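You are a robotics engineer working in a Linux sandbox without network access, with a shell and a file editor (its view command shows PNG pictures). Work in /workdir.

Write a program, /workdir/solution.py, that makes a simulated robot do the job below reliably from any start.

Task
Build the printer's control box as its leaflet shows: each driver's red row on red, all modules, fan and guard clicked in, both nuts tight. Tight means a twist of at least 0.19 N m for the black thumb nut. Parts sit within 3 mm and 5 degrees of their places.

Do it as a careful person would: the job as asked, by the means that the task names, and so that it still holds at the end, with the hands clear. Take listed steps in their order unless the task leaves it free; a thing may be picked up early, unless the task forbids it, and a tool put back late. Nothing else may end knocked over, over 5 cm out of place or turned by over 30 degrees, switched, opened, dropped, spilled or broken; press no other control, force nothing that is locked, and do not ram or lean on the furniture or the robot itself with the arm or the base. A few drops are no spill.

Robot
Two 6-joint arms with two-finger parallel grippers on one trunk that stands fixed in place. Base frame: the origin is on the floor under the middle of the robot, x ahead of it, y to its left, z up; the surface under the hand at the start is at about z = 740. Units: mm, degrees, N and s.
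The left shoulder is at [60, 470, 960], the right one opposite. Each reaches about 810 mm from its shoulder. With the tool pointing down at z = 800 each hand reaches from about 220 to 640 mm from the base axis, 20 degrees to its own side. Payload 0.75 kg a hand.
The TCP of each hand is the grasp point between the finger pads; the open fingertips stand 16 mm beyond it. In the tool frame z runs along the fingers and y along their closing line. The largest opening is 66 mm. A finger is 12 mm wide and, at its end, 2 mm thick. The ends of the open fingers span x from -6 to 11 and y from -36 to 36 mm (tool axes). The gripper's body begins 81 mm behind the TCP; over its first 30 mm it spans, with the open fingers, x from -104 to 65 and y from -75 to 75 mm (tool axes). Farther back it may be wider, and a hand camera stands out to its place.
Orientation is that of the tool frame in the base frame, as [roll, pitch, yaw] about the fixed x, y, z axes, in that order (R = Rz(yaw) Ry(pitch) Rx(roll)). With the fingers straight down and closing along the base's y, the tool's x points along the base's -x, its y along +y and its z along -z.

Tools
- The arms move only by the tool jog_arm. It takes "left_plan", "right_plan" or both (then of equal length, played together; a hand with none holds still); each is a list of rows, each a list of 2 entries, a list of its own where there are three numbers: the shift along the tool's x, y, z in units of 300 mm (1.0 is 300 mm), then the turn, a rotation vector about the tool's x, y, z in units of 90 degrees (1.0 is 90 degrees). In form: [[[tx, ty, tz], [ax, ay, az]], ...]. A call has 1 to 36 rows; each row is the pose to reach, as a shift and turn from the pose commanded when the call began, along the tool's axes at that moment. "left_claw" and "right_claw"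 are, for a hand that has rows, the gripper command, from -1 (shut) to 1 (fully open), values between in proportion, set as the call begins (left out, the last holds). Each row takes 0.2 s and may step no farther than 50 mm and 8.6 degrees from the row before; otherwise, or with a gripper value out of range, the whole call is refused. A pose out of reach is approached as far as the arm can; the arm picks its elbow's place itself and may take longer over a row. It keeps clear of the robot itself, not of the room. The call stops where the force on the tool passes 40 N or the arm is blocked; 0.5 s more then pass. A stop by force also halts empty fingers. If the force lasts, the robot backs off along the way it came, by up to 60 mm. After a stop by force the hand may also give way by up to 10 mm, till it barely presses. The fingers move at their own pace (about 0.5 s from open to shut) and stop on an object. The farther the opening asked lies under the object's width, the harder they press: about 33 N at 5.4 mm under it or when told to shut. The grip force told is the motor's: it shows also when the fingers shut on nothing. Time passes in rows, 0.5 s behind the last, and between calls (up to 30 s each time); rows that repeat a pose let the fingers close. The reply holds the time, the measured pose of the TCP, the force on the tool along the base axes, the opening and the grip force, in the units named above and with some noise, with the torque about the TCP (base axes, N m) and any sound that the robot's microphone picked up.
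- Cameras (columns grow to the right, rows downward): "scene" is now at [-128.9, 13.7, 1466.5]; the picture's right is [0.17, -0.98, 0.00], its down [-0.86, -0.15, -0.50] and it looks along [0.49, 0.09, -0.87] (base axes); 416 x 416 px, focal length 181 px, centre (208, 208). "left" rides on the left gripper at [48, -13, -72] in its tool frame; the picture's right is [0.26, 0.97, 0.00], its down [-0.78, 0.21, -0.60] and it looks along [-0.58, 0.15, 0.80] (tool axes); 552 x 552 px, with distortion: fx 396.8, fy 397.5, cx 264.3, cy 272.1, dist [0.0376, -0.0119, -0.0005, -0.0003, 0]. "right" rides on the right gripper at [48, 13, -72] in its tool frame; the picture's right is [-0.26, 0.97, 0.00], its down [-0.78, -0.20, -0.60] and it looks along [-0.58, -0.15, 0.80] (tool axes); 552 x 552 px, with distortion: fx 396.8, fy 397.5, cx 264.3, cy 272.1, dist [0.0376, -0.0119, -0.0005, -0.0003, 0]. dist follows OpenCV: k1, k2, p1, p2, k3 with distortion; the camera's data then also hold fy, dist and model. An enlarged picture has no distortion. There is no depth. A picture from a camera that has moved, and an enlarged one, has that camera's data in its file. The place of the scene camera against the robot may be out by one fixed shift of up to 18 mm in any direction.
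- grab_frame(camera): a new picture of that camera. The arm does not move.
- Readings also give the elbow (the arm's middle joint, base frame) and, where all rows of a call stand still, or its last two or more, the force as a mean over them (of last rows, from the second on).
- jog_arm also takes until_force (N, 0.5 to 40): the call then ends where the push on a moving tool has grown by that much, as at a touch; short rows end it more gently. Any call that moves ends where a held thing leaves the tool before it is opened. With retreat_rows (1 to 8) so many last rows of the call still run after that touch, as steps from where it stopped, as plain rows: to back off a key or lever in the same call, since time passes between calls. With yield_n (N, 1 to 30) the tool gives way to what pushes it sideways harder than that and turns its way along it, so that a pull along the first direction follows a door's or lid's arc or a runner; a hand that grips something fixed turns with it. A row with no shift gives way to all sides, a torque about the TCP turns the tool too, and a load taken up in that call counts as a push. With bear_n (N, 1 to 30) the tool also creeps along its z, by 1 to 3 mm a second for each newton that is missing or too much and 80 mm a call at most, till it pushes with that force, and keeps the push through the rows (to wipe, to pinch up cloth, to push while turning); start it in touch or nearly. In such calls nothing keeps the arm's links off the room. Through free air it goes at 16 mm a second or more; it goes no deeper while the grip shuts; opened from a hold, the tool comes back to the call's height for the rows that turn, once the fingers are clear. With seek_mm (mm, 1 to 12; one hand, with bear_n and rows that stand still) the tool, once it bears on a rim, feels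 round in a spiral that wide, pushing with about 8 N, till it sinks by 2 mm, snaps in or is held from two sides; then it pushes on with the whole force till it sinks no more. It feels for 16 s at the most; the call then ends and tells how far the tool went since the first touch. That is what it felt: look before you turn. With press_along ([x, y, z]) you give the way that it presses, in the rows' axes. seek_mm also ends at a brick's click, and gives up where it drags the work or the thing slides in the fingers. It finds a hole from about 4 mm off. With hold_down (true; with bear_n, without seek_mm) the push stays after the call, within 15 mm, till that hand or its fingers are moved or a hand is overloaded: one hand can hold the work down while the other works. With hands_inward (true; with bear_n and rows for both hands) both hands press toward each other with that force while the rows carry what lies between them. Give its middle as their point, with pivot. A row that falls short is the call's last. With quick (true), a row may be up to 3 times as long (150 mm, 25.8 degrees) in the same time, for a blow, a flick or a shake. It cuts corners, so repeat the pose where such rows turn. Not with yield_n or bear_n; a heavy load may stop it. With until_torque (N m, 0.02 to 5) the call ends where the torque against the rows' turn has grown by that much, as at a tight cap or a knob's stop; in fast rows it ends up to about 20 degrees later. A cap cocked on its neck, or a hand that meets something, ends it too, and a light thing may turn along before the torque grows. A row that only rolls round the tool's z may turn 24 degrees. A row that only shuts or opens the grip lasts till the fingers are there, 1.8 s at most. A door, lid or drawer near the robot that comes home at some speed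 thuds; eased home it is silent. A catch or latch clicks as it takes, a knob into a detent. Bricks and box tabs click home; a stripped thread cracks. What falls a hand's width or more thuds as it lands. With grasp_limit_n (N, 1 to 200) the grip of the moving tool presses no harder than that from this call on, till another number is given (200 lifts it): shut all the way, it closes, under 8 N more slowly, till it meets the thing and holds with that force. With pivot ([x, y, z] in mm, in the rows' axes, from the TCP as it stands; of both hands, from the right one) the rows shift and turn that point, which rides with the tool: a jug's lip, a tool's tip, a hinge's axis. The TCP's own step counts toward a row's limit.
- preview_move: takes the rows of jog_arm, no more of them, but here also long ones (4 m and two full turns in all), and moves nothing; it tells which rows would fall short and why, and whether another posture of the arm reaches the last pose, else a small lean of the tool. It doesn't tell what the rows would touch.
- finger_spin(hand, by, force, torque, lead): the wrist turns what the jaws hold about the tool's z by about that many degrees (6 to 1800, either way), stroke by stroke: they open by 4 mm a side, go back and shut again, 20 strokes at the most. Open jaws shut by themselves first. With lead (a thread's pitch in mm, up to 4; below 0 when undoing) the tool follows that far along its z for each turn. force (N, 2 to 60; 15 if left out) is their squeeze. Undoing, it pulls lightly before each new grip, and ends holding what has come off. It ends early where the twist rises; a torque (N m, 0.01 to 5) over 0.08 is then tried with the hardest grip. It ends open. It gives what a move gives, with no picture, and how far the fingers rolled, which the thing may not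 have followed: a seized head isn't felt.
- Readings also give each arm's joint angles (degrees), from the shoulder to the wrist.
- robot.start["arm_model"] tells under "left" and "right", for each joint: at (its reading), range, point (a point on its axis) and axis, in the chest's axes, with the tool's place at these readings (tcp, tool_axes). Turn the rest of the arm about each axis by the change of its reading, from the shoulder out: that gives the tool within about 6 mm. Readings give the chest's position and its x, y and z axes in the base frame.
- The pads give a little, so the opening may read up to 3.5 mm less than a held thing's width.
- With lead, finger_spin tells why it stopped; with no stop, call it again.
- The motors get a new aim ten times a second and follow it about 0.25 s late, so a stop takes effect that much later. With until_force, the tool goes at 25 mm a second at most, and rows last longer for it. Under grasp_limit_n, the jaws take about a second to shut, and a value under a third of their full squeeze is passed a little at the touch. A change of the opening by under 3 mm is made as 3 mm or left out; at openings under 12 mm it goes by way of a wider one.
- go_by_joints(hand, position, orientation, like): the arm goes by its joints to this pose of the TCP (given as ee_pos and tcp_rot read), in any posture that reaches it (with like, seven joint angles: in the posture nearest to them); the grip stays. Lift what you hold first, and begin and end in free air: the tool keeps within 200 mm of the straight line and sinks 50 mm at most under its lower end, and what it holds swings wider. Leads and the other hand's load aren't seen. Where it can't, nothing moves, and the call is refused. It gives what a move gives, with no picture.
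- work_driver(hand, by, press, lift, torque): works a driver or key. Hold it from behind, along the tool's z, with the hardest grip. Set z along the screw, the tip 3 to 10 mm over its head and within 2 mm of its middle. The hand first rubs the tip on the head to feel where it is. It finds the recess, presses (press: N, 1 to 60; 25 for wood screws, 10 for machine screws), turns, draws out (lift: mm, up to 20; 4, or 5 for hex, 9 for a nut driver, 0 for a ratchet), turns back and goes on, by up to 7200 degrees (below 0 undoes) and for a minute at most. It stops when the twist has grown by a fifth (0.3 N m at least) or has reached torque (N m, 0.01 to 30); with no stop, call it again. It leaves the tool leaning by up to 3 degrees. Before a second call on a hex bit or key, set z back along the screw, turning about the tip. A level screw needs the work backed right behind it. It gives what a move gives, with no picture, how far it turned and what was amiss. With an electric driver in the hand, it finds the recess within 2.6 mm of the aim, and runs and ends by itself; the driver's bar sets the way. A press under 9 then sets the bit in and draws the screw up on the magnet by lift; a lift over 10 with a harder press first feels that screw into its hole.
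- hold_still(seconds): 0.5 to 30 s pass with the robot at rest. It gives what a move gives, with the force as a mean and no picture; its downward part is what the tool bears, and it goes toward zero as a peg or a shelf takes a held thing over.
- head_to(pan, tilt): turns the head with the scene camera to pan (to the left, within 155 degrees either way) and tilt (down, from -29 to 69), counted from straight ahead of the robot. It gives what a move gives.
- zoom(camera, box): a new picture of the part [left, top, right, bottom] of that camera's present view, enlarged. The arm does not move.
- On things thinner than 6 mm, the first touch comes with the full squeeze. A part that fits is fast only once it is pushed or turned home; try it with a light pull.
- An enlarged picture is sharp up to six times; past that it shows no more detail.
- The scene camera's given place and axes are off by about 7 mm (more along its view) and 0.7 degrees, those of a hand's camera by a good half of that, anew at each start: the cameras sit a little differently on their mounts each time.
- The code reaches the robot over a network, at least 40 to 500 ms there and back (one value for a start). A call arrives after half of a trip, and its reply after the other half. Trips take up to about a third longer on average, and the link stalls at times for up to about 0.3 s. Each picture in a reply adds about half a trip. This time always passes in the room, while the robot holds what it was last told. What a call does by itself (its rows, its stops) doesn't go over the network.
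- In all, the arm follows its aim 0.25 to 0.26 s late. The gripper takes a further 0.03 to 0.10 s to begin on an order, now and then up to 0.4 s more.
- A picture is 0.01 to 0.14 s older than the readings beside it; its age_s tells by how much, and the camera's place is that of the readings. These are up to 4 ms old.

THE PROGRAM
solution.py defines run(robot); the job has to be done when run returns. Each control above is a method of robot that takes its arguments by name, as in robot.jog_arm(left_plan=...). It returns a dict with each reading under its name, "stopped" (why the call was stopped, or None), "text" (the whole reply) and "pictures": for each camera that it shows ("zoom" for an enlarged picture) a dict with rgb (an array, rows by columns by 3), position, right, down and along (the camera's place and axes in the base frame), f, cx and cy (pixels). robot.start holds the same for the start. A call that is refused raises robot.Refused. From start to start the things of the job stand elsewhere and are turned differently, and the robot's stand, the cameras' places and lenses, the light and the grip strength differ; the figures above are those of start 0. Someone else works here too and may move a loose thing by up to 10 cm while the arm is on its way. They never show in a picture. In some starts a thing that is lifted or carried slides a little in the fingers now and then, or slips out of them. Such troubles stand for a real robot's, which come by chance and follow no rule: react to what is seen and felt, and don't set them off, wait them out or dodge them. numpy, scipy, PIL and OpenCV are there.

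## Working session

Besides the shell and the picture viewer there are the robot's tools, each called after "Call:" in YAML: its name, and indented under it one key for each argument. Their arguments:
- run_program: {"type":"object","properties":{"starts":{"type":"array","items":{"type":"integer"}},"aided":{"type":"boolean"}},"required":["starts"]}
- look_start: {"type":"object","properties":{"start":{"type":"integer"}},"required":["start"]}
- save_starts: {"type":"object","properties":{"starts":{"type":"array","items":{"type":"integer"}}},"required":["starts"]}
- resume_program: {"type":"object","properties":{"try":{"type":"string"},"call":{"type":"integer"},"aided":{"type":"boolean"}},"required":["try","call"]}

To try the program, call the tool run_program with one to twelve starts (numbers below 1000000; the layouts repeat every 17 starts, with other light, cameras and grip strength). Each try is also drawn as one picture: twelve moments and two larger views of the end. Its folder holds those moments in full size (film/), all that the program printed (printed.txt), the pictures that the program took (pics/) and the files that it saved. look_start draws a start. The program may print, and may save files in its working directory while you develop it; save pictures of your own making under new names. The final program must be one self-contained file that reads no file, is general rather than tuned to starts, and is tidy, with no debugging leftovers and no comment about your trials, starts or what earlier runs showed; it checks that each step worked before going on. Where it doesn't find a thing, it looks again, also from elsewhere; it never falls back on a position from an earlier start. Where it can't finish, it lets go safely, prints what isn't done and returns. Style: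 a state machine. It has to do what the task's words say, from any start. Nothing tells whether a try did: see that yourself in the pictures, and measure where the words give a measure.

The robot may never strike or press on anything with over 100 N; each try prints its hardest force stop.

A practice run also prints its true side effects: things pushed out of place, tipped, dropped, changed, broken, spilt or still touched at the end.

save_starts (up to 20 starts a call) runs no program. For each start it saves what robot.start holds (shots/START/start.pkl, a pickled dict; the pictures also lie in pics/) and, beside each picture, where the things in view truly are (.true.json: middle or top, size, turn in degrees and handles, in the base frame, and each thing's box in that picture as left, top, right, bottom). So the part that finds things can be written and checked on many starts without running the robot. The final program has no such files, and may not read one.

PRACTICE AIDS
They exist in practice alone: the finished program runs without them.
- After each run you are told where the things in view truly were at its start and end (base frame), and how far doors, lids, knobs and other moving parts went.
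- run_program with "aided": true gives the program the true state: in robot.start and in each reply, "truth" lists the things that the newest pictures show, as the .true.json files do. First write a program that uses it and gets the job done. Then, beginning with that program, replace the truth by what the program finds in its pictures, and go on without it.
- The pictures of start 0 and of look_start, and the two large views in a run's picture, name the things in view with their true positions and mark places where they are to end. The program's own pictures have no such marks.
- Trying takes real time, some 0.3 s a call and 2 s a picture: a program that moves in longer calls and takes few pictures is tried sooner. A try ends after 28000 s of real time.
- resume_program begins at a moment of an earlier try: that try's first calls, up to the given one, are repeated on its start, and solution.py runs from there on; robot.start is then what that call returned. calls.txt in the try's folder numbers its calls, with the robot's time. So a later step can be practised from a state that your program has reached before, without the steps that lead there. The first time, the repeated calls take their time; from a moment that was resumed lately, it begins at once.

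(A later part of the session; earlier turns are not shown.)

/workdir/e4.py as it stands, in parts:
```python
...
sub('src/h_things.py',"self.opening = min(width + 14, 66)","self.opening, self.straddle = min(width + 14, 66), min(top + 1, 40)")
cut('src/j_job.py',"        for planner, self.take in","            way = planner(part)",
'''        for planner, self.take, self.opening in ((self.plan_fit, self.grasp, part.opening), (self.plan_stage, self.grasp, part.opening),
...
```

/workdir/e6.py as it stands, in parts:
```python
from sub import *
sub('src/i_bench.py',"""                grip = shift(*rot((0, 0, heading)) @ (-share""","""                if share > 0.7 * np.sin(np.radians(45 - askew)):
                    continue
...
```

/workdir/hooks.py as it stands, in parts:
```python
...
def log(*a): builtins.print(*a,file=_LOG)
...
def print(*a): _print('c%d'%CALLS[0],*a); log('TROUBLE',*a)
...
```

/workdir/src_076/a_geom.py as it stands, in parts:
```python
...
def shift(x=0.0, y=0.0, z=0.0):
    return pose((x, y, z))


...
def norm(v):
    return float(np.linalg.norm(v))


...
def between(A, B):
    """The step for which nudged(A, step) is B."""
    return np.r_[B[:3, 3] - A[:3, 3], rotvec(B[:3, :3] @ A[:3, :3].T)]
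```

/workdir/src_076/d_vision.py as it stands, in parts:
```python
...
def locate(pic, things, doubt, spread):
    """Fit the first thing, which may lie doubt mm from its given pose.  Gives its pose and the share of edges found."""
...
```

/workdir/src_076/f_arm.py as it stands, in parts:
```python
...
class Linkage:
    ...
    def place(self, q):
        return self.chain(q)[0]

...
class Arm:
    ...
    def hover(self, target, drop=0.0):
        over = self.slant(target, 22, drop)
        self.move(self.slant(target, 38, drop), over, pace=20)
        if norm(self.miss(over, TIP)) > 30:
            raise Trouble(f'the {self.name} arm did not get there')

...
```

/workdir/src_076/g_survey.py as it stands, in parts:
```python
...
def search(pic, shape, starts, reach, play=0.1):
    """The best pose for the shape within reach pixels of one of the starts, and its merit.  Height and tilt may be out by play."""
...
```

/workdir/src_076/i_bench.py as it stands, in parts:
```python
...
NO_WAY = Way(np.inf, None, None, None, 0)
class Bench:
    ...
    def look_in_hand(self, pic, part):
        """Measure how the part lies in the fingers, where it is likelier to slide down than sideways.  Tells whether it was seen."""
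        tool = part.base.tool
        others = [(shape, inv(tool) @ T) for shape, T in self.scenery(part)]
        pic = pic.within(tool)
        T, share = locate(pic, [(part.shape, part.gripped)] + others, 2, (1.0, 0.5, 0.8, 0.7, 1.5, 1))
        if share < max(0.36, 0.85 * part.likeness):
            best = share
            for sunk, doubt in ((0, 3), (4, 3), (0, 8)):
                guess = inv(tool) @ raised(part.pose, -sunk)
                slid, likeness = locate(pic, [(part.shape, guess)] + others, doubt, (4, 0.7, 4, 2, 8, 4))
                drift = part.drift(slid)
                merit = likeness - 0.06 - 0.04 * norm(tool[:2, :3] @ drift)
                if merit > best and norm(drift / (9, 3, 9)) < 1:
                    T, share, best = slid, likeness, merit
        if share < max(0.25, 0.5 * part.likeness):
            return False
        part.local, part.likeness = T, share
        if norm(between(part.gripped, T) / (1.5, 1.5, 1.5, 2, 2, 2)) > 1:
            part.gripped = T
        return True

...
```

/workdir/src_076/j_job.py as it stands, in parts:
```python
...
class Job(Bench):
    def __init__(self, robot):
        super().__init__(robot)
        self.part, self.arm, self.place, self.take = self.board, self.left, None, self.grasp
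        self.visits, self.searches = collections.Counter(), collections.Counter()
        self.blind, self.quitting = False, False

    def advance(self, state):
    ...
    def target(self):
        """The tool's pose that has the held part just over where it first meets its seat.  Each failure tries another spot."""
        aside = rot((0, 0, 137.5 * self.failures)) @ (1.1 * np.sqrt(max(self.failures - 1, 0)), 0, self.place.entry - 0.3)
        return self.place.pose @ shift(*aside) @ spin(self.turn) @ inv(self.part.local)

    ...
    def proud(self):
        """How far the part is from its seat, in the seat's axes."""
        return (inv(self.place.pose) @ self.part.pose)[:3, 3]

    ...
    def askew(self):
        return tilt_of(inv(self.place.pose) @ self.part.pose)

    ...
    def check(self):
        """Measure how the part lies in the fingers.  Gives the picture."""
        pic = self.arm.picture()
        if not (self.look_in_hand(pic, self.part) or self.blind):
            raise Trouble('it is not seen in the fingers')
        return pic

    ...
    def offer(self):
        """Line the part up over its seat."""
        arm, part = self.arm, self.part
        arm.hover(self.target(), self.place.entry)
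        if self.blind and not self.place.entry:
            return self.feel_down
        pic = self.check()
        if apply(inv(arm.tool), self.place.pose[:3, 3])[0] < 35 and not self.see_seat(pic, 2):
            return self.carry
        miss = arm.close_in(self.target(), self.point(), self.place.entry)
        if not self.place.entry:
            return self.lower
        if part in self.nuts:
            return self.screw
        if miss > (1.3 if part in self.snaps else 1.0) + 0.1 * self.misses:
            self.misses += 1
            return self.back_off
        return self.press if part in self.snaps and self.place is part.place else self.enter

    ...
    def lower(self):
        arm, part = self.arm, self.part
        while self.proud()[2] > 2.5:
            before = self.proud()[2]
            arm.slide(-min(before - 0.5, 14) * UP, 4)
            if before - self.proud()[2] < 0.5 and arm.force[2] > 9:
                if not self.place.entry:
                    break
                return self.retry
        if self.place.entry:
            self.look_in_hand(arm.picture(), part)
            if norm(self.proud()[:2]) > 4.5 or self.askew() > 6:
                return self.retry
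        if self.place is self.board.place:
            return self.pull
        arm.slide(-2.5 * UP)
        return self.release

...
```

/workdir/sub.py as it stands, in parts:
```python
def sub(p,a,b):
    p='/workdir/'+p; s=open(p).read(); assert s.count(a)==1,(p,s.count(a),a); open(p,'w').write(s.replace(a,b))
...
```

```bash
cd /workdir && awk '/^-- approach fan guard/{p=1} p' runs/076_start135/log.txt | grep -v '^== ' | cut -c1-150 | grep -v ' slide ' | head -100
```

```text
-- approach fan guard l tilt 30  
 c961 l move err [-0.    2.16 -0.43 -0.26 -0.05  0.45] F[ 5. -4.  4.] gap 58.9/0
   v291 c962 look doubt 20 share 0.80 moved [-2.97  1.54 -0.86  0.05  0.3  -1.01] 0.3s
-- choose fan guard  @3268s
-- approach fan guard l tilt 30  
 c963 l move err [ 0.07 -0.07 -1.25  0.34  0.31 -0.03] F[ 1. -1.  4.] gap 58.9/0
   v292 c964 look doubt 20 share 0.80 moved [ 0.1  -0.06 -0.69  0.04  0.24 -0.02] 0.3s
 c965 l move err [-0.53  0.47  0.56  0.1   0.19  0.01] F[-19.  18.   4.] gap 58.9/0
   v293 c966 look doubt 3 share 0.75 moved [ 0.42  0.01 -1.02  0.09  0.11 -0.03] 0.2s
-- grasp fan guard  
 c970 l rest  F[ 15. -14.  -3.] gap 44.3/33
-- lift fan guard  
 c971 l move err [ 0.66  1.    0.82 -0.02 -0.32  0.24] F[ 21. -20.  -8.] gap 44.3/33
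   v294 c972 look_in_hand doubt 2 share 0.74 moved [-0.85  0.2  -0.57 -0.18  0.15 -0.35] 0.3s
-- carry fan guard  
 c973 l move err [-0.38  0.06  1.   -0.24  0.19 -0.14] F[  4. -14.  -3.] gap 44.3/33
   v295 c974 look_in_hand doubt 2 share 0.81 moved [-0.67  0.2  -0.6  -0.14  0.26 -0.26] 0.3s
   v296 c974 look doubt 10 share 0.61 moved [-1.4  -0.23  0.4  -0.17  0.57  0.17] 0.2s
-- offer fan guard  
 c975 l move err [-0.48  1.13  0.07 -0.01  0.22 -0.01] proud [-11.82   3.78  28.82] F[-4. 14.  2.] gap 44.3/33
   v297 c976 look_in_hand doubt 2 share 0.81 moved [-0.63  0.19 -0.67 -0.17  0.3  -0.3 ] 0.3s
   v298 c976 look doubt 2 share 0.45 moved [-0.35  0.19  0.84 -0.12  0.08 -0.41] 0.0s
 c980 l close_in miss [-0.31 -0.6  -0.73] askew [-0.15  0.68  0.35] proud [-0.59  0.34  7.43] F[-3. 12.  3.] gap 44.3/33
-- press fan guard  
 c982 l wiggle 8 proud [-0.17  0.35  5.74] F[-1.  6.  9.] gap 44.3/33
 c983 l wiggle 12 proud [-0.5   0.04  5.33] F[-2. 10. 10.] gap 44.3/33
 c984 l wiggle 16 proud [-0.24 -0.75  3.3 ] F[-1.  7. 12.] gap 44.3/33
 c985 l wiggle 20 proud [-0.08 -0.65  1.67] F[-0.  6. 15.] gap 44.3/33
 c986 l wiggle 24 proud [-0.07 -0.68  1.33] F[ 2. -1. 18.] gap 44.3/33
 c987 l wiggle 28 proud [-0.1  -0.65  0.77] F[ 4.  0. 21.] gap 44.3/33
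-- retry fan guard  
-- back_off fan guard  
 c988 l rest  proud [ 0.05 -0.53  1.48] F[-3.  8. -0.] gap 44.3/32
 c989 l move err [ 0.31  0.01  0.43 -0.08 -0.08  0.22] proud [ 0.12 -0.24 25.43] F[ 0.  3. -7.] gap 44.3/33
-- offer fan guard  
 c990 l move err [-1.22 -0.54  0.02  0.21 -0.13 -0.17] proud [-10.24   3.24  28.75] F[-4. 12.  2.] gap 44.3/33
   v299 c991 look_in_hand doubt 2 share 0.74 moved [ -2.19   0.08  -1.63  -0.18 -10.67  -0.26] 0.3s
   v300 c991 look doubt 2 share 0.46 moved [-0.35 -0.2   0.89 -0.11  0.15  0.09] 0.0s
 c995 l close_in miss [ 0.37 -0.72  1.62] askew [  0.67 -11.19  -0.24] proud [-0.75 -0.33  5.08] F[-4. 14.  3.] gap 44.3/33
-- press fan guard  
 c997 l wiggle 8 proud [ 0.12 -0.97  2.53] F[-2.  2.  9.] gap 44.3/34
 c998 l wiggle 12 proud [ 0.08 -1.09  2.07] F[-0.  5. 11.] gap 44.3/32
 c999 l wiggle 16 proud [ 0.15 -1.09  2.03] F[-1.  2. 15.] gap 44.3/33
 c1000 l wiggle 20 proud [ 0.14 -1.32  1.98] F[-2.  8. 17.] gap 44.3/33
 c1001 l wiggle 24 proud [ 0.08 -1.58  1.8 ] F[-2. 11. 18.] gap 44.3/33
 c1002 l wiggle 28 proud [ 0.13 -1.81  1.51] F[ 1.  3. 24.] gap 44.3/33
-- retry fan guard  
-- back_off fan guard  
 c1003 l rest  proud [ 0.03 -1.8   1.61] F[-3.  5. -2.] gap 44.3/33
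 c1004 l move err [ 0.31 -0.58 -0.55 -0.19  0.11  0.08] proud [ 0.72 -1.62 24.44] F[-0.  3. -8.] gap 44.3/33
-- offer fan guard  
 c1005 l move err [ 0.54  1.15  0.11  0.17 -0.02 -0.15] proud [-12.64   2.94  28.85] F[-5. 14.  2.] gap 44.3/33
   v301 c1006 look_in_hand doubt 2 share 0.79 moved [-0.74  0.08 -0.02 -0.13 -2.34  0.16] 0.4s
   v302 c1006 look doubt 2 share 0.37 moved [ 0.21 -0.04  0.83 -0.27  0.12  0.03] 0.0s
 c1010 l close_in miss [-0.77 -0.46 -0.46] askew [ 0.5  -2.38 -0.35] proud [-0.32 -0.3   7.16] F[-5. 13.  3.] gap 44.3/33
-- press fan guard  
 c1012 l wiggle 8 proud [ 0.25 -1.2   4.84] F[-3.  8.  8.] gap 44.3/33
 c1013 l wiggle 12 proud [ 0.01 -1.21  3.93] F[-2.  4. 12.] gap 44.3/33
 c1014 l wiggle 16 proud [-0.07 -1.61  1.5 ] F[-4.  9. 10.] gap 44.3/34
 c1015 l wiggle 20 proud [ 0.09 -1.72  1.36] F[-0. -1. 19.] gap 44.3/33
 c1016 l wiggle 24 proud [ 0.05 -1.95  1.22] F[-2.  4. 20.] gap 44.3/33
 c1017 l wiggle 28 proud [-0.02 -2.07  1.18] F[-3.  9. 21.] gap 44.3/33
-- retry fan guard  
-- back_off fan guard  
 c1018 l rest  proud [-0.03 -2.09  1.28] F[-3.  4. -4.] gap 44.3/33
 c1019 l move err [-0.12 -0.81  0.87 -0.28  0.02  0.19] proud [ 0.97 -2.32 25.86] F[-1.  0. -7.] gap 44.3/32
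-- offer fan guard  
 c1020 l move err [ 1.06  0.28 -0.37  0.14  0.03  0.28] proud [-10.98   5.48  28.4 ] F[-6. 13.  1.] gap 44.3/33
   v303 c1021 look_in_hand doubt 2 share 0.73 moved [-1.12 -0.07 -0.99  0.09 -8.91 -0.12] 0.4s
   v304 c1021 look doubt 2 share 0.37 moved [-0.27 -0.41  1.41 -0.37  0.25  0.05] 0.0s
 c1025 l close_in miss [-0.09 -0.83 -1.16] askew [ 0.67 -9.06  0.29] proud [0.13 1.36 7.87] F[-6. 16.  4.] gap 44.3/33
-- press fan guard  
 c1027 l wiggle 8 proud [-0.73 -0.76  1.94] F[-2.  4.  3.] gap 44.3/33
-- retry fan guard  
-- back_off fan guard  
 c1028 l rest  proud [-0.69 -0.31  2.06] F[  5. -12.   0.] gap 44.3/33
 c1029 l move err [ 0.55  1.27  0.27 -0.06 -0.25  0.04] proud [-1.77  0.27 25.29] F[-1.  3. -8.] gap 44.3/32
-- offer fan guard  
 c1030 l move err [-0.62 -1.03 -0.6   0.38  0.22 -0.45] proud [-12.98   1.25  28.18] F[-6. 14.  2.] gap 44.3/33
   v305 c1031 look_in_hand doubt 2 share 0.75 moved [-0.19  0.02  0.18  0.14 -0.63  0.08] 0.5s
   v306 c1031 look doubt 2 share 0.33 moved [ 0.47  0.18  1.06 -0.26 -0.03  0.  ] 0.0s
-- carry fan guard  
 c1032 l move err [-1.37  0.08  0.33 -0.32 -0.02 -0.36] F[-1.  1. -8.] gap 44.3/32
   v307 c1033 look_in_hand doubt 2 share 0.75 moved [-0.24  0.02  0.23  0.1  -0.67  0.04] 0.4s
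   v308 c1033 look doubt 10 share 0.57 moved [ 2.63  0.98 -0.24  0.07 -0.27 -0.4 ] 0.2s
-- offer fan guard  
 c1034 l move err [-0.13 -0.75  2.95 -0.2  -0.04  0.3 ] proud [-13.17   1.96  31.63] F[-7. 15. -0.] gap 44.3/33
   v309 c1035 look_in_hand doubt 2 share 0.74 moved [-0.2   0.02  0.18  0.15 -0.63  0.08] 0.5s
   v310 c1035 look doubt 2 share 0.53 moved [-1.04 -0.18 -0.16 -0.18  0.42 -0.32] 0.0s
 c1039 l close_in miss [-0.72  0.05 -0.67] askew [-0.12 -0.77  0.6 ] proud [-1.79  0.38  7.38] F[-7. 15.  4.] gap 44.3/33
-- press fan guard  
 c1041 l wiggle 8 proud [-0.3  -0.3   1.47] F[-1.  2.  4.] gap 44.3/33
 c1042 l wiggle 12 proud [0.38 0.37 0.97] F[ 2. -3. 13.] gap 44.3/33
 c1043 l wiggle 16 proud [0.13 0.13 0.96] F[-1.  2. 15.] gap 44.3/33
   <1044 jog_arm> heard: snap
 c1044 l wiggle 20 proud [ 0.31 -0.01 -0.05] F[-3.  8. 14.] gap 44.3/32
-- release fan guard  
 c1045 l rest  proud [ 0.31 -0.01 -0.05] F[-4.  8.  5.] gap 44.3/33
 c1046 l claw 59 proud [ 0.28 -0.1  -0.55] F[-1.  5.  3.] gap 59.4/0
 c1047 l move err [ 0.63 -0.09 -0.29 -0.23 -0.17 -0.12] F[  8. -15.  -3.] gap 59.4/0
```

```bash
cd /workdir && cat src/c_models.py | sed -n 95,148p
```

```text
        self.on_board = np.array([*place, socket[2]])
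        self.floor, self.width = floor, width


DRIVER, TERMINAL, SLEEVE, NUT = driver_shape(), terminal_shape(), sleeve_shape(), nut_shape()
RADIO = Shape().box(0, 0, 24.46, 15.47, 0, 10.7, PURPLE).box(0, 0, 15.36, 11.7, 10.7, 10.72, WHITE)
MODULES = [Module(f'driver {k + 1}', DRIVER, slot, (29 * (k - 2), 42.1), (4.5, 22.6, 7.8), RED, 16.6, 6.2, 14.8)
           for k, slot in enumerate((0, 1, 2, 3, 7))] + [
    Module('heater relay', Shape().box(0, 0, 18.62, 15.06, 0, 14.2, ORANGE), 6, (42, 0), (19.3, 15.35, 6.9), ORANGE, 15.57, 2, 15.1),
    Module('heat sink', sink_shape(), 5, (0, 0), (21.3, 21.3, 4.85), BLACK, 12.96, 2, 21.9),
    Module('radio module', RADIO, 4, (-42, 0), (23.3, 11.3, 6.85), PURPLE, 15.33, 1, 15.5),
    Module('yellow fuse', fuse_shape(YELLOW), 11, (61, -41.95), (19.9, 6.75, 8.85), YELLOW, 16.98, 2, 5.5),
    Module('red fuse', fuse_shape(RED), 10, (30, -41.95), (19.9, 6.75, 8.85), RED, 16.98, 2, 5.5),
    Module('left terminal block', TERMINAL, 8, (-62, -41.95), (22.95, 13.3, 7.85), GREEN, 15.82, 2, 12.8),
    Module('right terminal block', TERMINAL, 9, (-30, -41.95), (22.95, 13.3, 7.85), GREEN, 15.82, 2, 12.8)]
CAPACITOR = (1, -41.95)


def board_shape():
    """The main board; its origin lies in the middle of its upper face."""
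    shape = Shape().box(0, 0, 180, 124, -BOARD_THICKNESS, 0, LACQUER)
    shape.disc(*CAPACITOR, 15.9, 0, 22.1, BLACK).disc(*CAPACITOR, 12.1, 22.1, 22.12, WHITE)
    for x in (-79.2, 79.2):
        shape.disc(x, 0, 12, 0, 0.02, (215, 200, 130)).disc(x, 0, 6.6, 0, 0.04, HOLE)
    for module in MODULES:
        (x, y, top), (width, depth, _) = module.on_board, module.socket
        if module.shape is DRIVER:
            shape.frame(x - 6.4, y, width, depth, 1.45, 0, top, RED).frame(x + 6.4, y, width, depth, 1.45, 0, top, BLACK)
        else:
            shape.frame(x, y, width, depth, 2.3, 0, top, module.colour)
    return shape


def holder_shape():
    shape = Shape().box(0, 0, 166.7, 131.2, 0, HOLDER_TOP, GREY)
    for module in MODULES:
        x, y, top = module.in_holder
        for offset in (-6.4, 6.4) if module.shape is DRIVER else (0,):
            shape.box(x + offset, y, module.socket[0] + 0.7, module.socket[1] + 0.7, HOLDER_TOP, top, GREY)
    return shape


def strip_shape():
    return Shape().box(0, 0, 92.7, 33, 0, STRIP_TOP, GREY)


def stand_shape():
    """The front of the platform that the robot stands on."""
    return Shape().box(-20, 0, 400, 1300, 0, 95, BLACK, rough=np.inf)


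def rest_shape():
    """Room for the rest on which the main board waits."""
    return Shape().box(0, 0, 150, 110, 0, REST_TOP, WOOD, rough=np.inf)
```

```bash
cd /workdir && cat > p1.py <<'EOF'
import re,glob,collections,sys
import numpy as np
R=[]
for f in sorted(sum([glob.glob('runs/%s_start*/log.txt'%r) for r in sys.argv[1:]],[])):
    cur=None
    for l in open(f):
        if l.startswith('-- press'): cur=[f[5:17],l[9:].strip(),[],None]; continue
        if cur is None: continue
        m=re.search(r'wiggle (\S+) proud \[(.*?)\]',l)
        if m: cur[2].append(np.array(m[2].split(),float))
        if l.startswith('-- '): cur[3]=l.split()[1]; R.append(cur); cur=None
G=collections.defaultdict(list)
for r in R: G[r[1].split()[-1] if 'driver' not in r[1] else 'driver'].append(r)
for k,v in G.items():
    ok=[r for r in v if r[3]=='release']
    print(k,len(v),'ok',len(ok),'snap at',sorted(collections.Counter(len(r[2]) for r in ok).items()))
    for r in v:
        if r[2] and (r[3]!='release' or r[2][0][2]>3.2): print('    ',r[0],r[3],[round(float(p[2]),1) for p in r[2]],r[2][0][:2].round(1),r[2][-1][:2].round(1))
EOF
python p1.py 062 065 076
```

```text
driver 187 ok 177 snap at [(2, 31), (3, 114), (4, 30), (5, 2)]
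     062_start111 retry [2.6] [ 2.2 -1.5] [ 2.2 -1.5]
     065_start117 release [5.6, 1.7, 1.6, 0.8] [ 0.5 -0.8] [ 0.4 -0.2]
     065_start118 retry [-2.5] [ 4.5 -2.5] [ 4.5 -2.5]
     065_start124 retry [2.1, 2.2, 2.1] [1.6 0.1] [ 2.6 -0. ]
     076_start130 retry [-1.6] [ 5.7 -1.3] [ 5.7 -1.3]
     076_start135 retry [1.5, 0.3, 0.3, 0.3, 0.3, 0.1] [ 0.2 -0.9] [ 0.8 -0.5]
     076_start135 retry [1.4, 1.1, 0.3, 0.1, -0.1, -0.3] [ 0.3 -0.6] [ 0.1 -0.8]
     076_start135 retry [0.9, 0.6, 0.5, 0.5, 0.5, 0.2] [ 0.5 -3.3] [ 0.6 -3. ]
     076_start135 retry [0.1] [ 0.  -2.8] [ 0.  -2.8]
     076_start135 retry [0.5] [ 0. -3.] [ 0. -3.]
     076_start138 retry [-2.3] [ 6.  -2.3] [ 6.  -2.3]
relay 34 ok 34 snap at [(2, 4), (3, 29), (4, 1)]
     062_start103 release [4.9, 3.7, 0.7] [-0.2 -0.2] [ 0.  -0.5]
     062_start104 release [5.5, 3.7, 0.8] [-0.2  0.7] [ 0.6 -0.4]
     062_start105 release [5.4, 3.9, 1.0] [-1.2  0.1] [-0.4 -0.1]
     062_start108 release [4.6, 3.6, 0.5] [0.5 0.1] [ 0.7 -0.2]
     062_start109 release [4.9, 3.8, 1.1] [ 0.5 -0. ] [ 0.7 -0. ]
     062_start110 release [5.7, 4.0, 0.8] [ 0.5 -0.6] [ 1.2 -0.9]
     062_start112 release [5.2, 4.2, 1.4] [ 0.8 -1. ] [ 1.4 -1.7]
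     062_start113 release [5.4, 3.4, 0.9] [-0.5  0.8] [-0.4  0.6]
     062_start114 release [5.4, 3.8, 1.1] [-0.2 -0.3] [ 0.8 -0.2]
     062_start115 release [6.0, 4.1, 1.2] [ 0.  -0.2] [ 0.1 -0.5]
     062_start116 release [5.2, 3.8, 3.0, 0.3] [ 0.1 -0. ] [-0.1 -0.5]
     065_start117 release [4.2, 3.8, 1.0] [0.1 0.1] [ 0.7 -0.4]
     065_start118 release [6.0, 4.0, 0.8] [-0.1 -0.2] [ 0.7 -0.6]
     065_start119 release [5.9, 4.3, 1.3] [-0.4  0.3] [ 0.3 -0.4]
     065_start120 release [5.2, 3.8, 1.9] [-0.2 -0. ] [-0.5 -0.3]
     065_start121 release [5.0, 3.6, 0.2] [-0.2 -0. ] [ 0.3 -0.3]
     065_start122 release [4.6, 1.3] [ 1.  -0.3] [ 1.2 -0.3]
     065_start123 release [5.0, 1.6] [-0.4 -0.3] [-0.2 -0.3]
     065_start124 release [6.2, 4.8, 1.8] [0.1 0.1] [-0.  0.]
     065_start126 release [4.7, 3.6, 0.7] [-0.1 -0.3] [ 0.1 -0.2]
     065_start127 release [5.8, 3.8, 0.7] [ 0.2 -0.4] [ 0.5 -0.5]
     065_start128 release [4.2, 3.1, 0.5] [-0.  -0.7] [ 0.7 -1.1]
     076_start129 release [5.5, 3.7, 0.7] [-0.2  0.5] [ 0.5 -0.2]
     076_start130 release [5.0, 3.8, 1.1] [ 0.4 -0.3] [ 0.5 -0.3]
     076_start131 release [5.5, 4.1, 1.2] [-0.6  0. ] [-0.4 -0. ]
     076_start132 release [5.8, 4.0, 1.1] [-0.6 -0.2] [ 0.4 -0.9]
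     076_start133 release [4.5, 3.2, 0.7] [ 0.5 -0.4] [ 0.4 -0.7]
     076_start134 release [5.2, 1.7] [ 2.  -0.3] [ 2.7 -1. ]
     076_start135 release [5.8, 4.2, 1.2] [-0.3  0.2] [ 0.6 -1. ]
     076_start136 release [4.5, 3.7, 0.5] [0.3 0.2] [ 0.9 -0.4]
     076_start137 release [5.4, 3.4, 0.7] [-0.4  0. ] [-0.  -0.5]
     076_start138 release [4.6, 3.6, 0.7] [ 0.8 -0.6] [ 2.  -1.3]
     076_start139 release [4.0, 0.9] [ 1.2 -0.8] [ 1.9 -0.9]
     076_start140 release [4.5, 3.9, 0.9] [ 1.6 -0.6] [ 1.6 -0.6]
sink 35 ok 35 snap at [(2, 19), (3, 15), (4, 1)]
module 38 ok 35 snap at [(2, 13), (3, 15), (4, 6), (6, 1)]
     062_start103 release [4.3, -0.1] [-0.4 -0.2] [ 1.1 -1. ]
     062_start105 retry [4.4, 4.2, 4.0, 3.9, 3.9, 3.6] [1.2 0.2] [0.7 0.1]
     062_start105 release [3.8, 3.2, -0.3] [0.4 0.5] [1.  0.5]
     062_start108 release [3.5, 3.0, 1.8, -0.5] [ 0.4 -0.2] [ 0.8 -0. ]
     062_start109 retry [4.7] [ 3.  -0.9] [ 3.  -0.9]
     062_start110 release [4.1, 2.3, -0.2] [ 0.8 -0. ] [ 0.9 -0.2]
     062_start112 release [4.9, 4.9, 4.8, 0.1] [-1.2  0.3] [0.  0.6]
     062_start113 release [3.5, 0.9] [ 0.9 -1. ] [ 2.4 -1.7]
     062_start114 release [5.0, 0.6] [-0.1  0.9] [0.8 0.5]
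     062_start115 release [4.3, 3.8, -0.2] [-1.5  0.8] [ 0.2 -0. ]
     062_start116 release [4.1, 2.1, -0.8] [-0.1  0.4] [0.3 0.1]
     065_start118 release [3.4, 0.0] [0.5 0.1] [ 0.6 -0.2]
     065_start119 release [4.7, 4.6, 4.0, -0.1] [ 1.  -0.6] [ 1.5 -1. ]
     065_start120 release [4.5, 2.5, -0.2] [-0.4  0.3] [-0.2  0.3]
     065_start121 release [4.6, 2.3, -0.3] [0.5 0.4] [0.3 0. ]
     065_start122 release [4.6, 4.1, 2.5, -0.5] [0.8 0.4] [0.6 0.6]
     065_start123 release [4.6, 3.1, 0.2] [-0.1  0.5] [0.6 0.3]
     065_start124 release [3.9, 3.0, -0.3] [ 0.6 -0. ] [ 0.8 -0.1]
     065_start126 release [3.7, 2.2, -0.5] [-0.2  0.3] [0.2 0.3]
     065_start127 release [4.5, 3.9, -0.1] [-0.9 -0. ] [ 0.9 -0. ]
     065_start128 release [4.6, 4.7, 4.5, 4.2, 2.7, -0.4] [ 0.8 -0.4] [ 0.8 -0.5]
     076_start129 release [4.4, 2.9, -0.3] [0.4 0. ] [0.8 0. ]
     076_start131 release [3.5, -0.1] [ 0.1 -0.2] [ 1.2 -0.8]
     076_start132 release [3.7, 2.4, -0.2] [ 0.4 -0.5] [ 0.4 -0.5]
     076_start133 release [4.2, 4.0, 2.5, -0.3] [ 0.8 -0.2] [ 1.3 -1. ]
     076_start134 retry [5.0, 5.0, 4.9, 4.8, 4.8, 4.7] [0.7 0.2] [ 1.4 -0.4]
     076_start134 release [3.5, 0.1] [ 0. -0.] [ 1.2 -0.1]
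     076_start136 release [3.9, 2.4, -0.3] [0.2 0.1] [0.6 0.2]
     076_start137 release [4.8, 4.3, 2.4, -0.2] [ 1.3 -0.8] [ 1.3 -1.6]
     076_start139 release [3.3, 0.1] [-0.2 -0. ] [0.3 0. ]
     076_start140 release [3.6, 2.4, -0.2] [ 0.3 -0.4] [ 0.5 -0.3]
fuse 68 ok 68 snap at [(2, 1), (3, 44), (4, 21), (5, 2)]
     062_start103 release [5.3, 3.7, 0.4] [ 0.1 -0.1] [ 0.7 -0.6]
     062_start103 release [5.4, 4.1, 3.0, -0.3] [1.  0.1] [0.7 0.2]
     062_start104 release [5.5, 4.4, 2.7, -0.7] [-0.9  0.4] [0.8 0.4]
     062_start104 release [4.0, 2.5, -1.3] [-0.2  0. ] [ 1.3 -0.5]
     062_start105 release [5.4, 3.9, 3.2, -0.3] [-0.6  0.3] [0.4 0.4]
     062_start105 release [5.1, 2.8, -0.3] [-0.2  0.1] [ 0.2 -0.1]
     062_start108 release [5.7, 4.3, 3.5, -0.0] [ 0.2 -0.4] [ 0.2 -0.4]
     062_start108 release [5.4, 3.8, 0.2] [-0.1 -0.1] [ 0.3 -0.1]
     062_start109 release [5.8, 5.6, 3.5, 0.1] [1.  0.2] [1.3 0.2]
     062_start109 release [3.5, 2.6, -1.0] [0.1 0.1] [0.5 0.2]
     062_start110 release [4.7, 2.9, -0.7] [-1.  -0.3] [-0.2 -0.6]
     062_start110 release [5.0, 3.1, -0.6] [-0.4 -0. ] [-0.3 -0.4]
     062_start112 release [5.2, 4.9, 3.3, 1.3, -0.5] [ 1.1 -0.2] [ 2.  -0.2]
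     062_start112 release [4.7, 2.3, -0.6] [-0.1 -0.3] [ 0.  -0.4]
     062_start113 release [5.2, 4.0, 0.4] [0.3 0.1] [ 0.4 -0.3]
     062_start113 release [4.4, 3.1, -0.5] [0.6 0.3] [1.  0.2]
     062_start114 release [5.5, 3.6, 0.3] [-0.2  0.1] [0.6 0.1]
     062_start114 release [5.1, 4.1, -0.0] [ 0.7 -0.1] [0.6 0.2]
     062_start115 release [6.5, 6.3, 4.7, 0.7] [0.3 0.1] [ 0.5 -0.2]
     062_start115 release [5.3, 3.7, -0.2] [-0.  -0.4] [ 0.4 -0.7]
     062_start116 release [5.6, 4.0, 3.2, -0.0] [-0.5  0.2] [0.5 0.4]
     062_start116 release [5.0, 3.4, -0.5] [ 0.2 -0. ] [ 0.9 -0.3]
     065_start117 release [5.7, 5.1, 3.9, -0.4] [1.  0.2] [0.9 0.1]
     065_start117 release [3.7, 0.4] [ 0.6 -0.3] [ 0.5 -0.2]
     065_start118 release [6.2, 5.0, 3.7, 0.4] [-0.5  1. ] [0.7 0.7]
     065_start118 release [4.8, 3.3, 2.2, -0.6] [-0.7  0.4] [-0.5  0.2]
     065_start119 release [4.7, 2.8, -1.2] [-1.  -0.4] [-0.6 -0.4]
     065_start119 release [4.9, 4.7, 3.0, -1.1] [-1.2  0.6] [0.4 0.3]
     065_start120 release [5.1, 3.5, 2.8, -0.7] [-0.2 -0.2] [ 0.1 -0.9]
     065_start120 release [4.6, 2.8, -0.6] [-0.5 -0. ] [-0.7 -0.1]
     065_start121 release [6.4, 6.2, 4.1, 0.4] [-0.4  0.8] [0.9 0.6]
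     065_start121 release [4.5, 2.6, -0.9] [ 0.5 -0.7] [ 1.  -0.8]
     065_start122 release [5.0, 4.0, 3.0, -0.2] [0.1 0.2] [0.7 0.1]
     065_start122 release [4.9, 3.2, 2.8, -0.5] [1.  0.3] [0.9 0.4]
     065_start123 release [4.5, 2.7, -0.9] [ 1.  -0.1] [ 1.5 -0.4]
     065_start123 release [5.2, 3.6, -0.5] [-0.2 -0. ] [-0.5  0. ]
     065_start124 release [5.2, 3.8, 0.2] [-0.  0.] [ 1.  -0.2]
     065_start124 release [4.7, 2.8, -0.2] [0.1 0. ] [ 0.6 -0.3]
     065_start126 release [5.1, 3.0, -0.3] [0.4 0.2] [0.2 0.1]
     065_start126 release [5.2, 3.7, -0.0] [-0.7  0.9] [-0.   0.7]
     065_start127 release [4.8, 3.5, -0.5] [-0.8 -0.3] [-0.2 -0.2]
     065_start127 release [5.3, 3.9, -0.1] [-0.3  0. ] [-0.2 -0.1]
     065_start128 release [4.2, 2.8, -0.5] [0.2 0.5] [0.9 0.6]
     065_start128 release [5.3, 4.0, 1.2] [ 0.6 -0.2] [ 1.4 -0.3]
     076_start129 release [5.5, 4.2, 3.3, -0.2] [-0.6  0.2] [ 0.5 -0.4]
     076_start129 release [5.7, 3.9, 0.6] [ 0.2 -0.1] [ 0.8 -0.7]
     076_start130 release [5.0, 3.5, -0.2] [0.8 0.5] [0.7 0.4]
     076_start130 release [4.6, 3.4, -0.6] [-0.3  0.5] [-0.2  0. ]
     076_start131 release [5.5, 4.4, 3.3, -0.1] [ 1.2 -0.3] [ 1.  -0.2]
     076_start131 release [4.7, 2.8, -0.5] [-1.1  0.1] [-0.6 -0. ]
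     076_start132 release [5.7, 4.4, 0.5] [-1.   0.8] [-0.2  0.6]
     076_start132 release [4.9, 3.8, 2.8, -0.3] [ 0.3 -0.6] [ 1.  -1.2]
     076_start133 release [4.8, 4.5, 4.3, 2.4, -0.7] [0.2 0.1] [ 0.6 -0.3]
     076_start133 release [4.3, 3.1, -0.2] [-1.   0.3] [-0.4  0.2]
     076_start134 release [4.7, 1.4, -0.3] [ 0.5 -0.2] [ 0.4 -0.5]
     076_start134 release [4.6, 2.6, -0.8] [-1.2  0.5] [-0.6  0.6]
     076_start135 release [4.8, 3.4, 2.4, -0.8] [0.1 0.1] [0.8 0.2]
     076_start135 release [5.1, 3.3, -0.4] [-0.6 -0. ] [-0.  -0.1]
     076_start136 release [4.9, 3.6, -0.5] [ 0. -0.] [0.3 0.1]
     076_start136 release [4.8, 3.6, -0.6] [-0.2  0.6] [-0.1  0.5]
     076_start137 release [5.0, 3.7, 0.3] [-0.4 -0.1] [ 0.1 -0.2]
     076_start137 release [4.6, 3.6, 1.8, -1.6] [-0.4  0.1] [-0.8 -0.1]
     076_start138 release [6.0, 4.0, 0.7] [ 1.2 -0.7] [ 1.5 -0.9]
     076_start138 release [5.3, 2.6, -0.4] [ 0.7 -0.4] [ 1.1 -0.5]
     076_start139 release [5.1, 3.6, 2.6, -0.7] [-0.9  0.4] [-0.3  0.4]
     076_start139 release [5.0, 2.9, -0.5] [ 0.4 -0.6] [ 1.2 -0.8]
     076_start140 release [5.2, 3.6, -0.0] [ 0.5 -0. ] [ 1.1 -0.4]
     076_start140 release [4.3, 2.6, -1.0] [0.2 0.3] [0.8 0.2]
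block 69 ok 68 snap at [(1, 1), (2, 39), (3, 26), (4, 2)]
     062_start103 release [4.6, 0.4, -0.6] [-0.  -0.6] [-0.3 -0.6]
     062_start114 release [4.2, 0.0, -1.0] [-0.1  0.5] [-0.2  0.3]
     076_start131 release [4.5, 0.6, -0.3] [-0.4 -0.1] [-0.5  0. ]
     076_start138 retry [2.2] [ 2.9 -0.7] [ 2.9 -0.7]
fan 33 ok 33 snap at [(2, 1), (3, 6), (4, 22), (5, 4)]
     062_start105 release [4.3, 0.8, 0.1, -0.7] [ 0.7 -0.7] [0.9 0.1]
     062_start114 release [4.0, 0.6, 0.5, -0.5] [ 0.9 -0.4] [1.2 0.5]
     065_start122 release [4.6, 0.6, 0.3, -0.3] [ 0.4 -0.2] [0.2 0.1]
     065_start127 release [4.3, 1.4, 1.2, 1.1, 0.1] [ 0.1 -0.5] [ 0.1 -0.2]
     076_start131 release [4.2, 0.7, 0.4, -0.5] [ 0.4 -0.3] [0.4 0.2]
     076_start133 release [6.1, 2.3, 0.2, -0.8] [-0.9  0.3] [0.  0.3]
     076_start134 release [3.5, 0.1, -0.1, -1.3] [-0.6  1. ] [-0.4  1.4]
     076_start135 release [3.5, 0.8, 0.4, -0.6] [-0.1 -0.5] [0.1 0.5]
     076_start139 release [3.3, 0.9, 0.6, -0.6] [ 0.4 -0.2] [0.3 0.4]
guard 36 ok 32 snap at [(3, 12), (4, 16), (5, 4)]
     076_start135 retry [5.7, 5.3, 3.3, 1.7, 1.3, 0.8] [-0.2  0.4] [-0.1 -0.6]
     076_start135 retry [2.5, 2.1, 2.0, 2.0, 1.8, 1.5] [ 0.1 -1. ] [ 0.1 -1.8]
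     076_start135 retry [4.8, 3.9, 1.5, 1.4, 1.2, 1.2] [ 0.2 -1.2] [-0.  -2.1]
     076_start135 retry [1.9] [-0.7 -0.8] [-0.7 -0.8]
     076_start137 release [6.0, 5.7, 2.4, 0.4, -0.6] [ 0.9 -0.7] [1.4 0.1]
```

View /workdir/runs/076_start135/film.png

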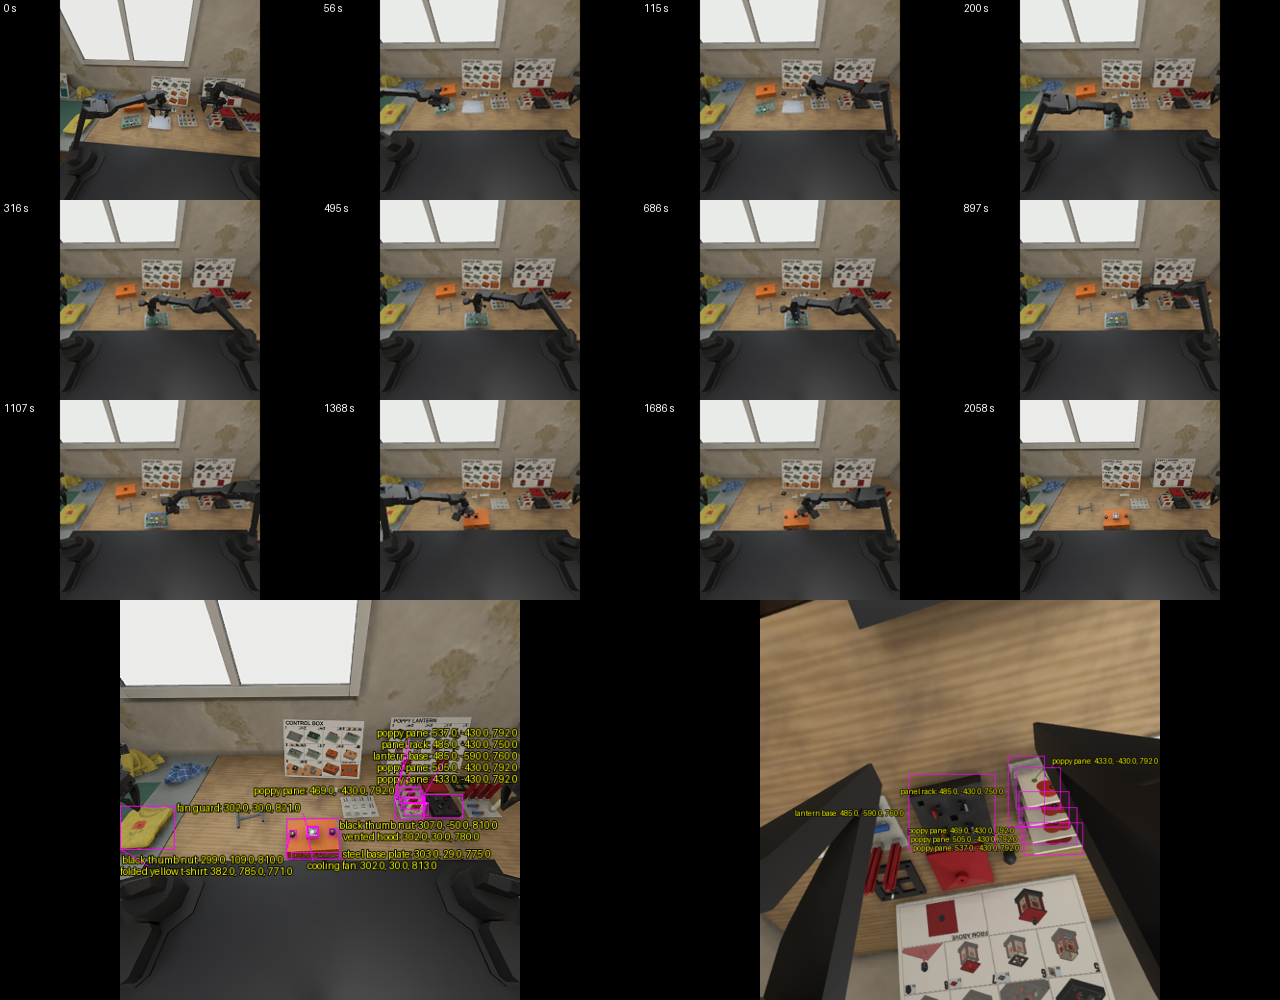

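```bash
cd /workdir && cat sub.py && python - <<'EOF'
from sub import *
sub('src/i_bench.py','''        T, share = locate(pic, [(part.shape, part.gripped)] + others, 2, (1.0, 0.5, 0.8, 0.7, 1.5, 1))
        if share < max(0.36, 0.85 * part.likeness):
            best = share
''','''        best = -1.0
        for along in (0, -2.5, 2.5):
            near, likeness = locate(pic, [(part.shape, shift(along) @ part.gripped)] + others, 2, (1.0, 0.5, 0.8, 0.7, 1.5, 1))
            if likeness - 0.04 * abs(along) > best:
                T, share, best = near, likeness, likeness - 0.04 * abs(along)
            if share > 0.7:
                break
        if share < max(0.36, 0.85 * part.likeness):
''')
sub('src/j_job.py','''        arm.hover(self.target(), self.place.entry)
        if self.blind and not self.place.entry:
            return self.feel_down
        pic = self.check()
''','''        aimed = self.target()
        arm.hover(aimed, self.place.entry)
        if self.blind and not self.place.entry:
            return self.feel_down
        pic = self.check()
        if norm(between(aimed, self.target())[3:]) > 3:
            return self.back_off
''')
sub('src/j_job.py','''            if norm(self.proud()[:2]) > 4.5 or self.askew() > 6:''','''            if norm(self.proud()[:2]) > (7 if part in self.sleeves else 4.5) or self.askew() > 6:''')
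sub('src/j_job.py','''        self.part, self.arm, self.place, self.take = self.board, self.left, None, self.grasp
        self.visits, self.searches = collections.Counter(), collections.Counter()
        self.blind, self.quitting = False, False
''','''        self.part, self.missing, self.take, self.opening = self.board, self.board, self.grasp, 66
        _, self.arm, self.grip, self.place, self.turn = NO_WAY._replace(arm=self.left)
        self.visits, self.searches = collections.Counter(), collections.Counter()
        self.misses, self.failures, self.blind, self.quitting = 0, 0, False, False
''')
EOF
cat src/a_geom.py src/g_survey.py
```

```text
def sub(p,a,b):
    p='/workdir/'+p; s=open(p).read(); assert s.count(a)==1,(p,s.count(a),a); open(p,'w').write(s.replace(a,b))
def cut(p,a,b,new):
    p='/workdir/'+p; s=open(p).read(); i=s.index(a); k=s.index(b,i) if b else len(s); open(p,'w').write(s[:i]+new+s[k:])
"""Builds the printer's control box, step by step as its leaflet shows.

Every part has a small 3-D model.  The head camera finds the parts roughly, the
hand cameras fit the models' edges to measure them against the fingers, and the
arms close the remaining gap by looking and moving in turn.  Lengths are in mm
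and angles in degrees.  A pose is a 4 x 4 matrix.  A part's own x runs to the
right and its y away from the builder, as in the leaflet.
"""
import collections
import copy
import itertools
import re

import cv2
import numpy as np
from scipy.optimize import least_squares
from scipy.spatial.transform import Rotation

TABLE = 740.0
UP = np.array([0.0, 0.0, 1.0])


# ---------------------------------------------------------------- geometry

def pose(position=(0, 0, 0), turn=None):
    T = np.eye(4)
    T[:3, 3] = position
    if turn is not None:
        T[:3, :3] = turn
    return T


def shift(x=0.0, y=0.0, z=0.0):
    return pose((x, y, z))


def rot(vector):
    return Rotation.from_rotvec(np.asarray(vector, float), degrees=True).as_matrix()


def rotvec(R):
    return Rotation.from_matrix(R[:3, :3]).as_rotvec(degrees=True)


def spin(angle):
    return pose(turn=rot((0, 0, angle)))


def flat(x, y, z, yaw):
    return pose((x, y, z), rot((0, 0, yaw)))


def inv(T):
    return pose(-T[:3, :3].T @ T[:3, 3], T[:3, :3].T)


def apply(T, points):
    return np.asarray(points, float) @ T[:3, :3].T + T[:3, 3]


def yaw_of(T):
    return np.degrees(np.arctan2(T[1, 0] - T[0, 1], T[0, 0] + T[1, 1]))


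def tilt_of(T):
    return np.degrees(np.arccos(np.clip(T[2, 2], -1, 1)))


def wrap(angle, period=360.0):
    return (angle + period / 2) % period - period / 2


def unit(v):
    v = np.asarray(v, float)
    return v / np.maximum(np.linalg.norm(v, axis=-1, keepdims=True), 1e-9)


def norm(v):
    return float(np.linalg.norm(v))


def nudged(T, step):
    """T shifted by step[:3] and turned about its origin by step[3:], in the outer axes."""
    return pose(T[:3, 3] + step[:3], rot(step[3:]) @ T[:3, :3])


def between(A, B):
    """The step for which nudged(A, step) is B."""
    return np.r_[B[:3, 3] - A[:3, 3], rotvec(B[:3, :3] @ A[:3, :3].T)]


# ---------------------------------------------------------------- the table as the head camera sees it

FAR, LEFT = 730.0, 480.0
SPOTS = list(itertools.product((325, 595), (-212, 65, 342)))


def camera_pose(data):
    axes = np.column_stack([data['right'], data['down'], data['along']])
    return pose(data['position'], Rotation.from_matrix(axes).as_matrix())


def top_view(pics):
    """The pictures of one camera as a single one that looks straight down, with a pixel for each mm of table."""
    x, y, z = pics[0].at[:3, 3]
    size = 960
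    data = {'f': z - TABLE, 'cx': LEFT + 60 - y, 'cy': FAR + 190 - x, 'rgb': np.zeros((size, size, 3), np.uint8)}
    at = pose((x, y, z), [[0, -1, 0], [-1, 0, 0], [0, 0, -1]])
    rows, columns = np.mgrid[:size, :size]
    ground = at[:3, 3] + data['f'] * Picture(data, at).rays(np.c_[columns.ravel(), rows.ravel()])
    total, count = np.zeros((size, size, 3), 'f4'), np.zeros((size, size, 1), 'f4')
    for pic in pics:
        where = pic.project(np.eye(4), ground).reshape(size, size, 2).astype('f4')
        weight = np.maximum(np.minimum(where - 1, pic.size - 2 - where).min(2, keepdims=True), 0) ** 2
        total += weight * cv2.remap(pic.rgb, where, None, cv2.INTER_CUBIC)
        count += weight
    view = Picture(dict(data, rgb=(total / (count + 1e-6)).astype(np.uint8)), at)
    view.clear = (count[..., 0] > 0).astype(np.uint8)
    return view


def colour_match(pic, things):
    """How well the hue and the brightness of the first thing agree with the picture, from 0 to 1."""
    box = np.clip(pic.outline(*things[0]), 0, pic.size)
    pixels = np.stack(np.meshgrid(np.linspace(box[0], box[2], 30), np.linspace(box[1], box[3], 30)), 2).reshape(-1, 2)
    pixels = pixels[pic.shows(pixels)]
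    _, colour, index = pic.trace(things, pixels)
    if (index == 0).sum() < 10:
        return 0.0
    seen = pic.rgb[pixels[:, 1].round().astype(int), pixels[:, 0].round().astype(int)]
    ratio = np.log(seen[index == 0].mean(0) + 20) - np.log(colour[index == 0].mean(0) + 20)
    return float(np.exp(-0.5 * (((ratio - ratio.mean()) ** 2).sum() / 0.3 ** 2 + (ratio.mean() + 0.25) ** 2 / 0.5 ** 2)))


def search(pic, shape, starts, reach, play=0.1):
    """The best pose for the shape within reach pixels of one of the starts, and its merit.  Height and tilt may be out by play."""
    spread, sizes = (500, 500, 2 * play, 0.1, 0.1, 30), (0.9, 1, 1.1) if play > 1 else (1,)
    found = [slide_match(pic, [(shape, T)], spread, reach, sizes=sizes, detail=40) for T in starts]
    best, tried = (None, 0.0), []
    for T, _ in sorted(found, key=lambda entry: -entry[1]):
        if len(tried) >= 6 or any(norm(between(T, other) / (15, 15, 30, 20, 20, 20)) < 1 for other in tried):
            continue
        tried.append(T)
        T, _ = slide_match(pic, [(shape, T)], spread, 15, np.arange(-9, 10, 3), np.sqrt(sizes))
        prior = (T, (10, 10, play, play, play, 10))
        if play > 1:
            T, share = locate(pic, [(shape, T)], 5, prior[1])
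        else:
            T, share, _ = edge_fit([pic], [(shape, T)], prior, (4, 2))
        _, likeness = slide_match(pic, [(shape, T)], spread, 1)
        merit = (share * max(likeness, 0) * colour_match(pic, [(shape, T)])) ** (1 / 3)
        if merit > best[1]:
            best = (T, merit)
    return best
```

```bash
cd /workdir && ./B && cp -r src src_077
```

```text
(no output)
```

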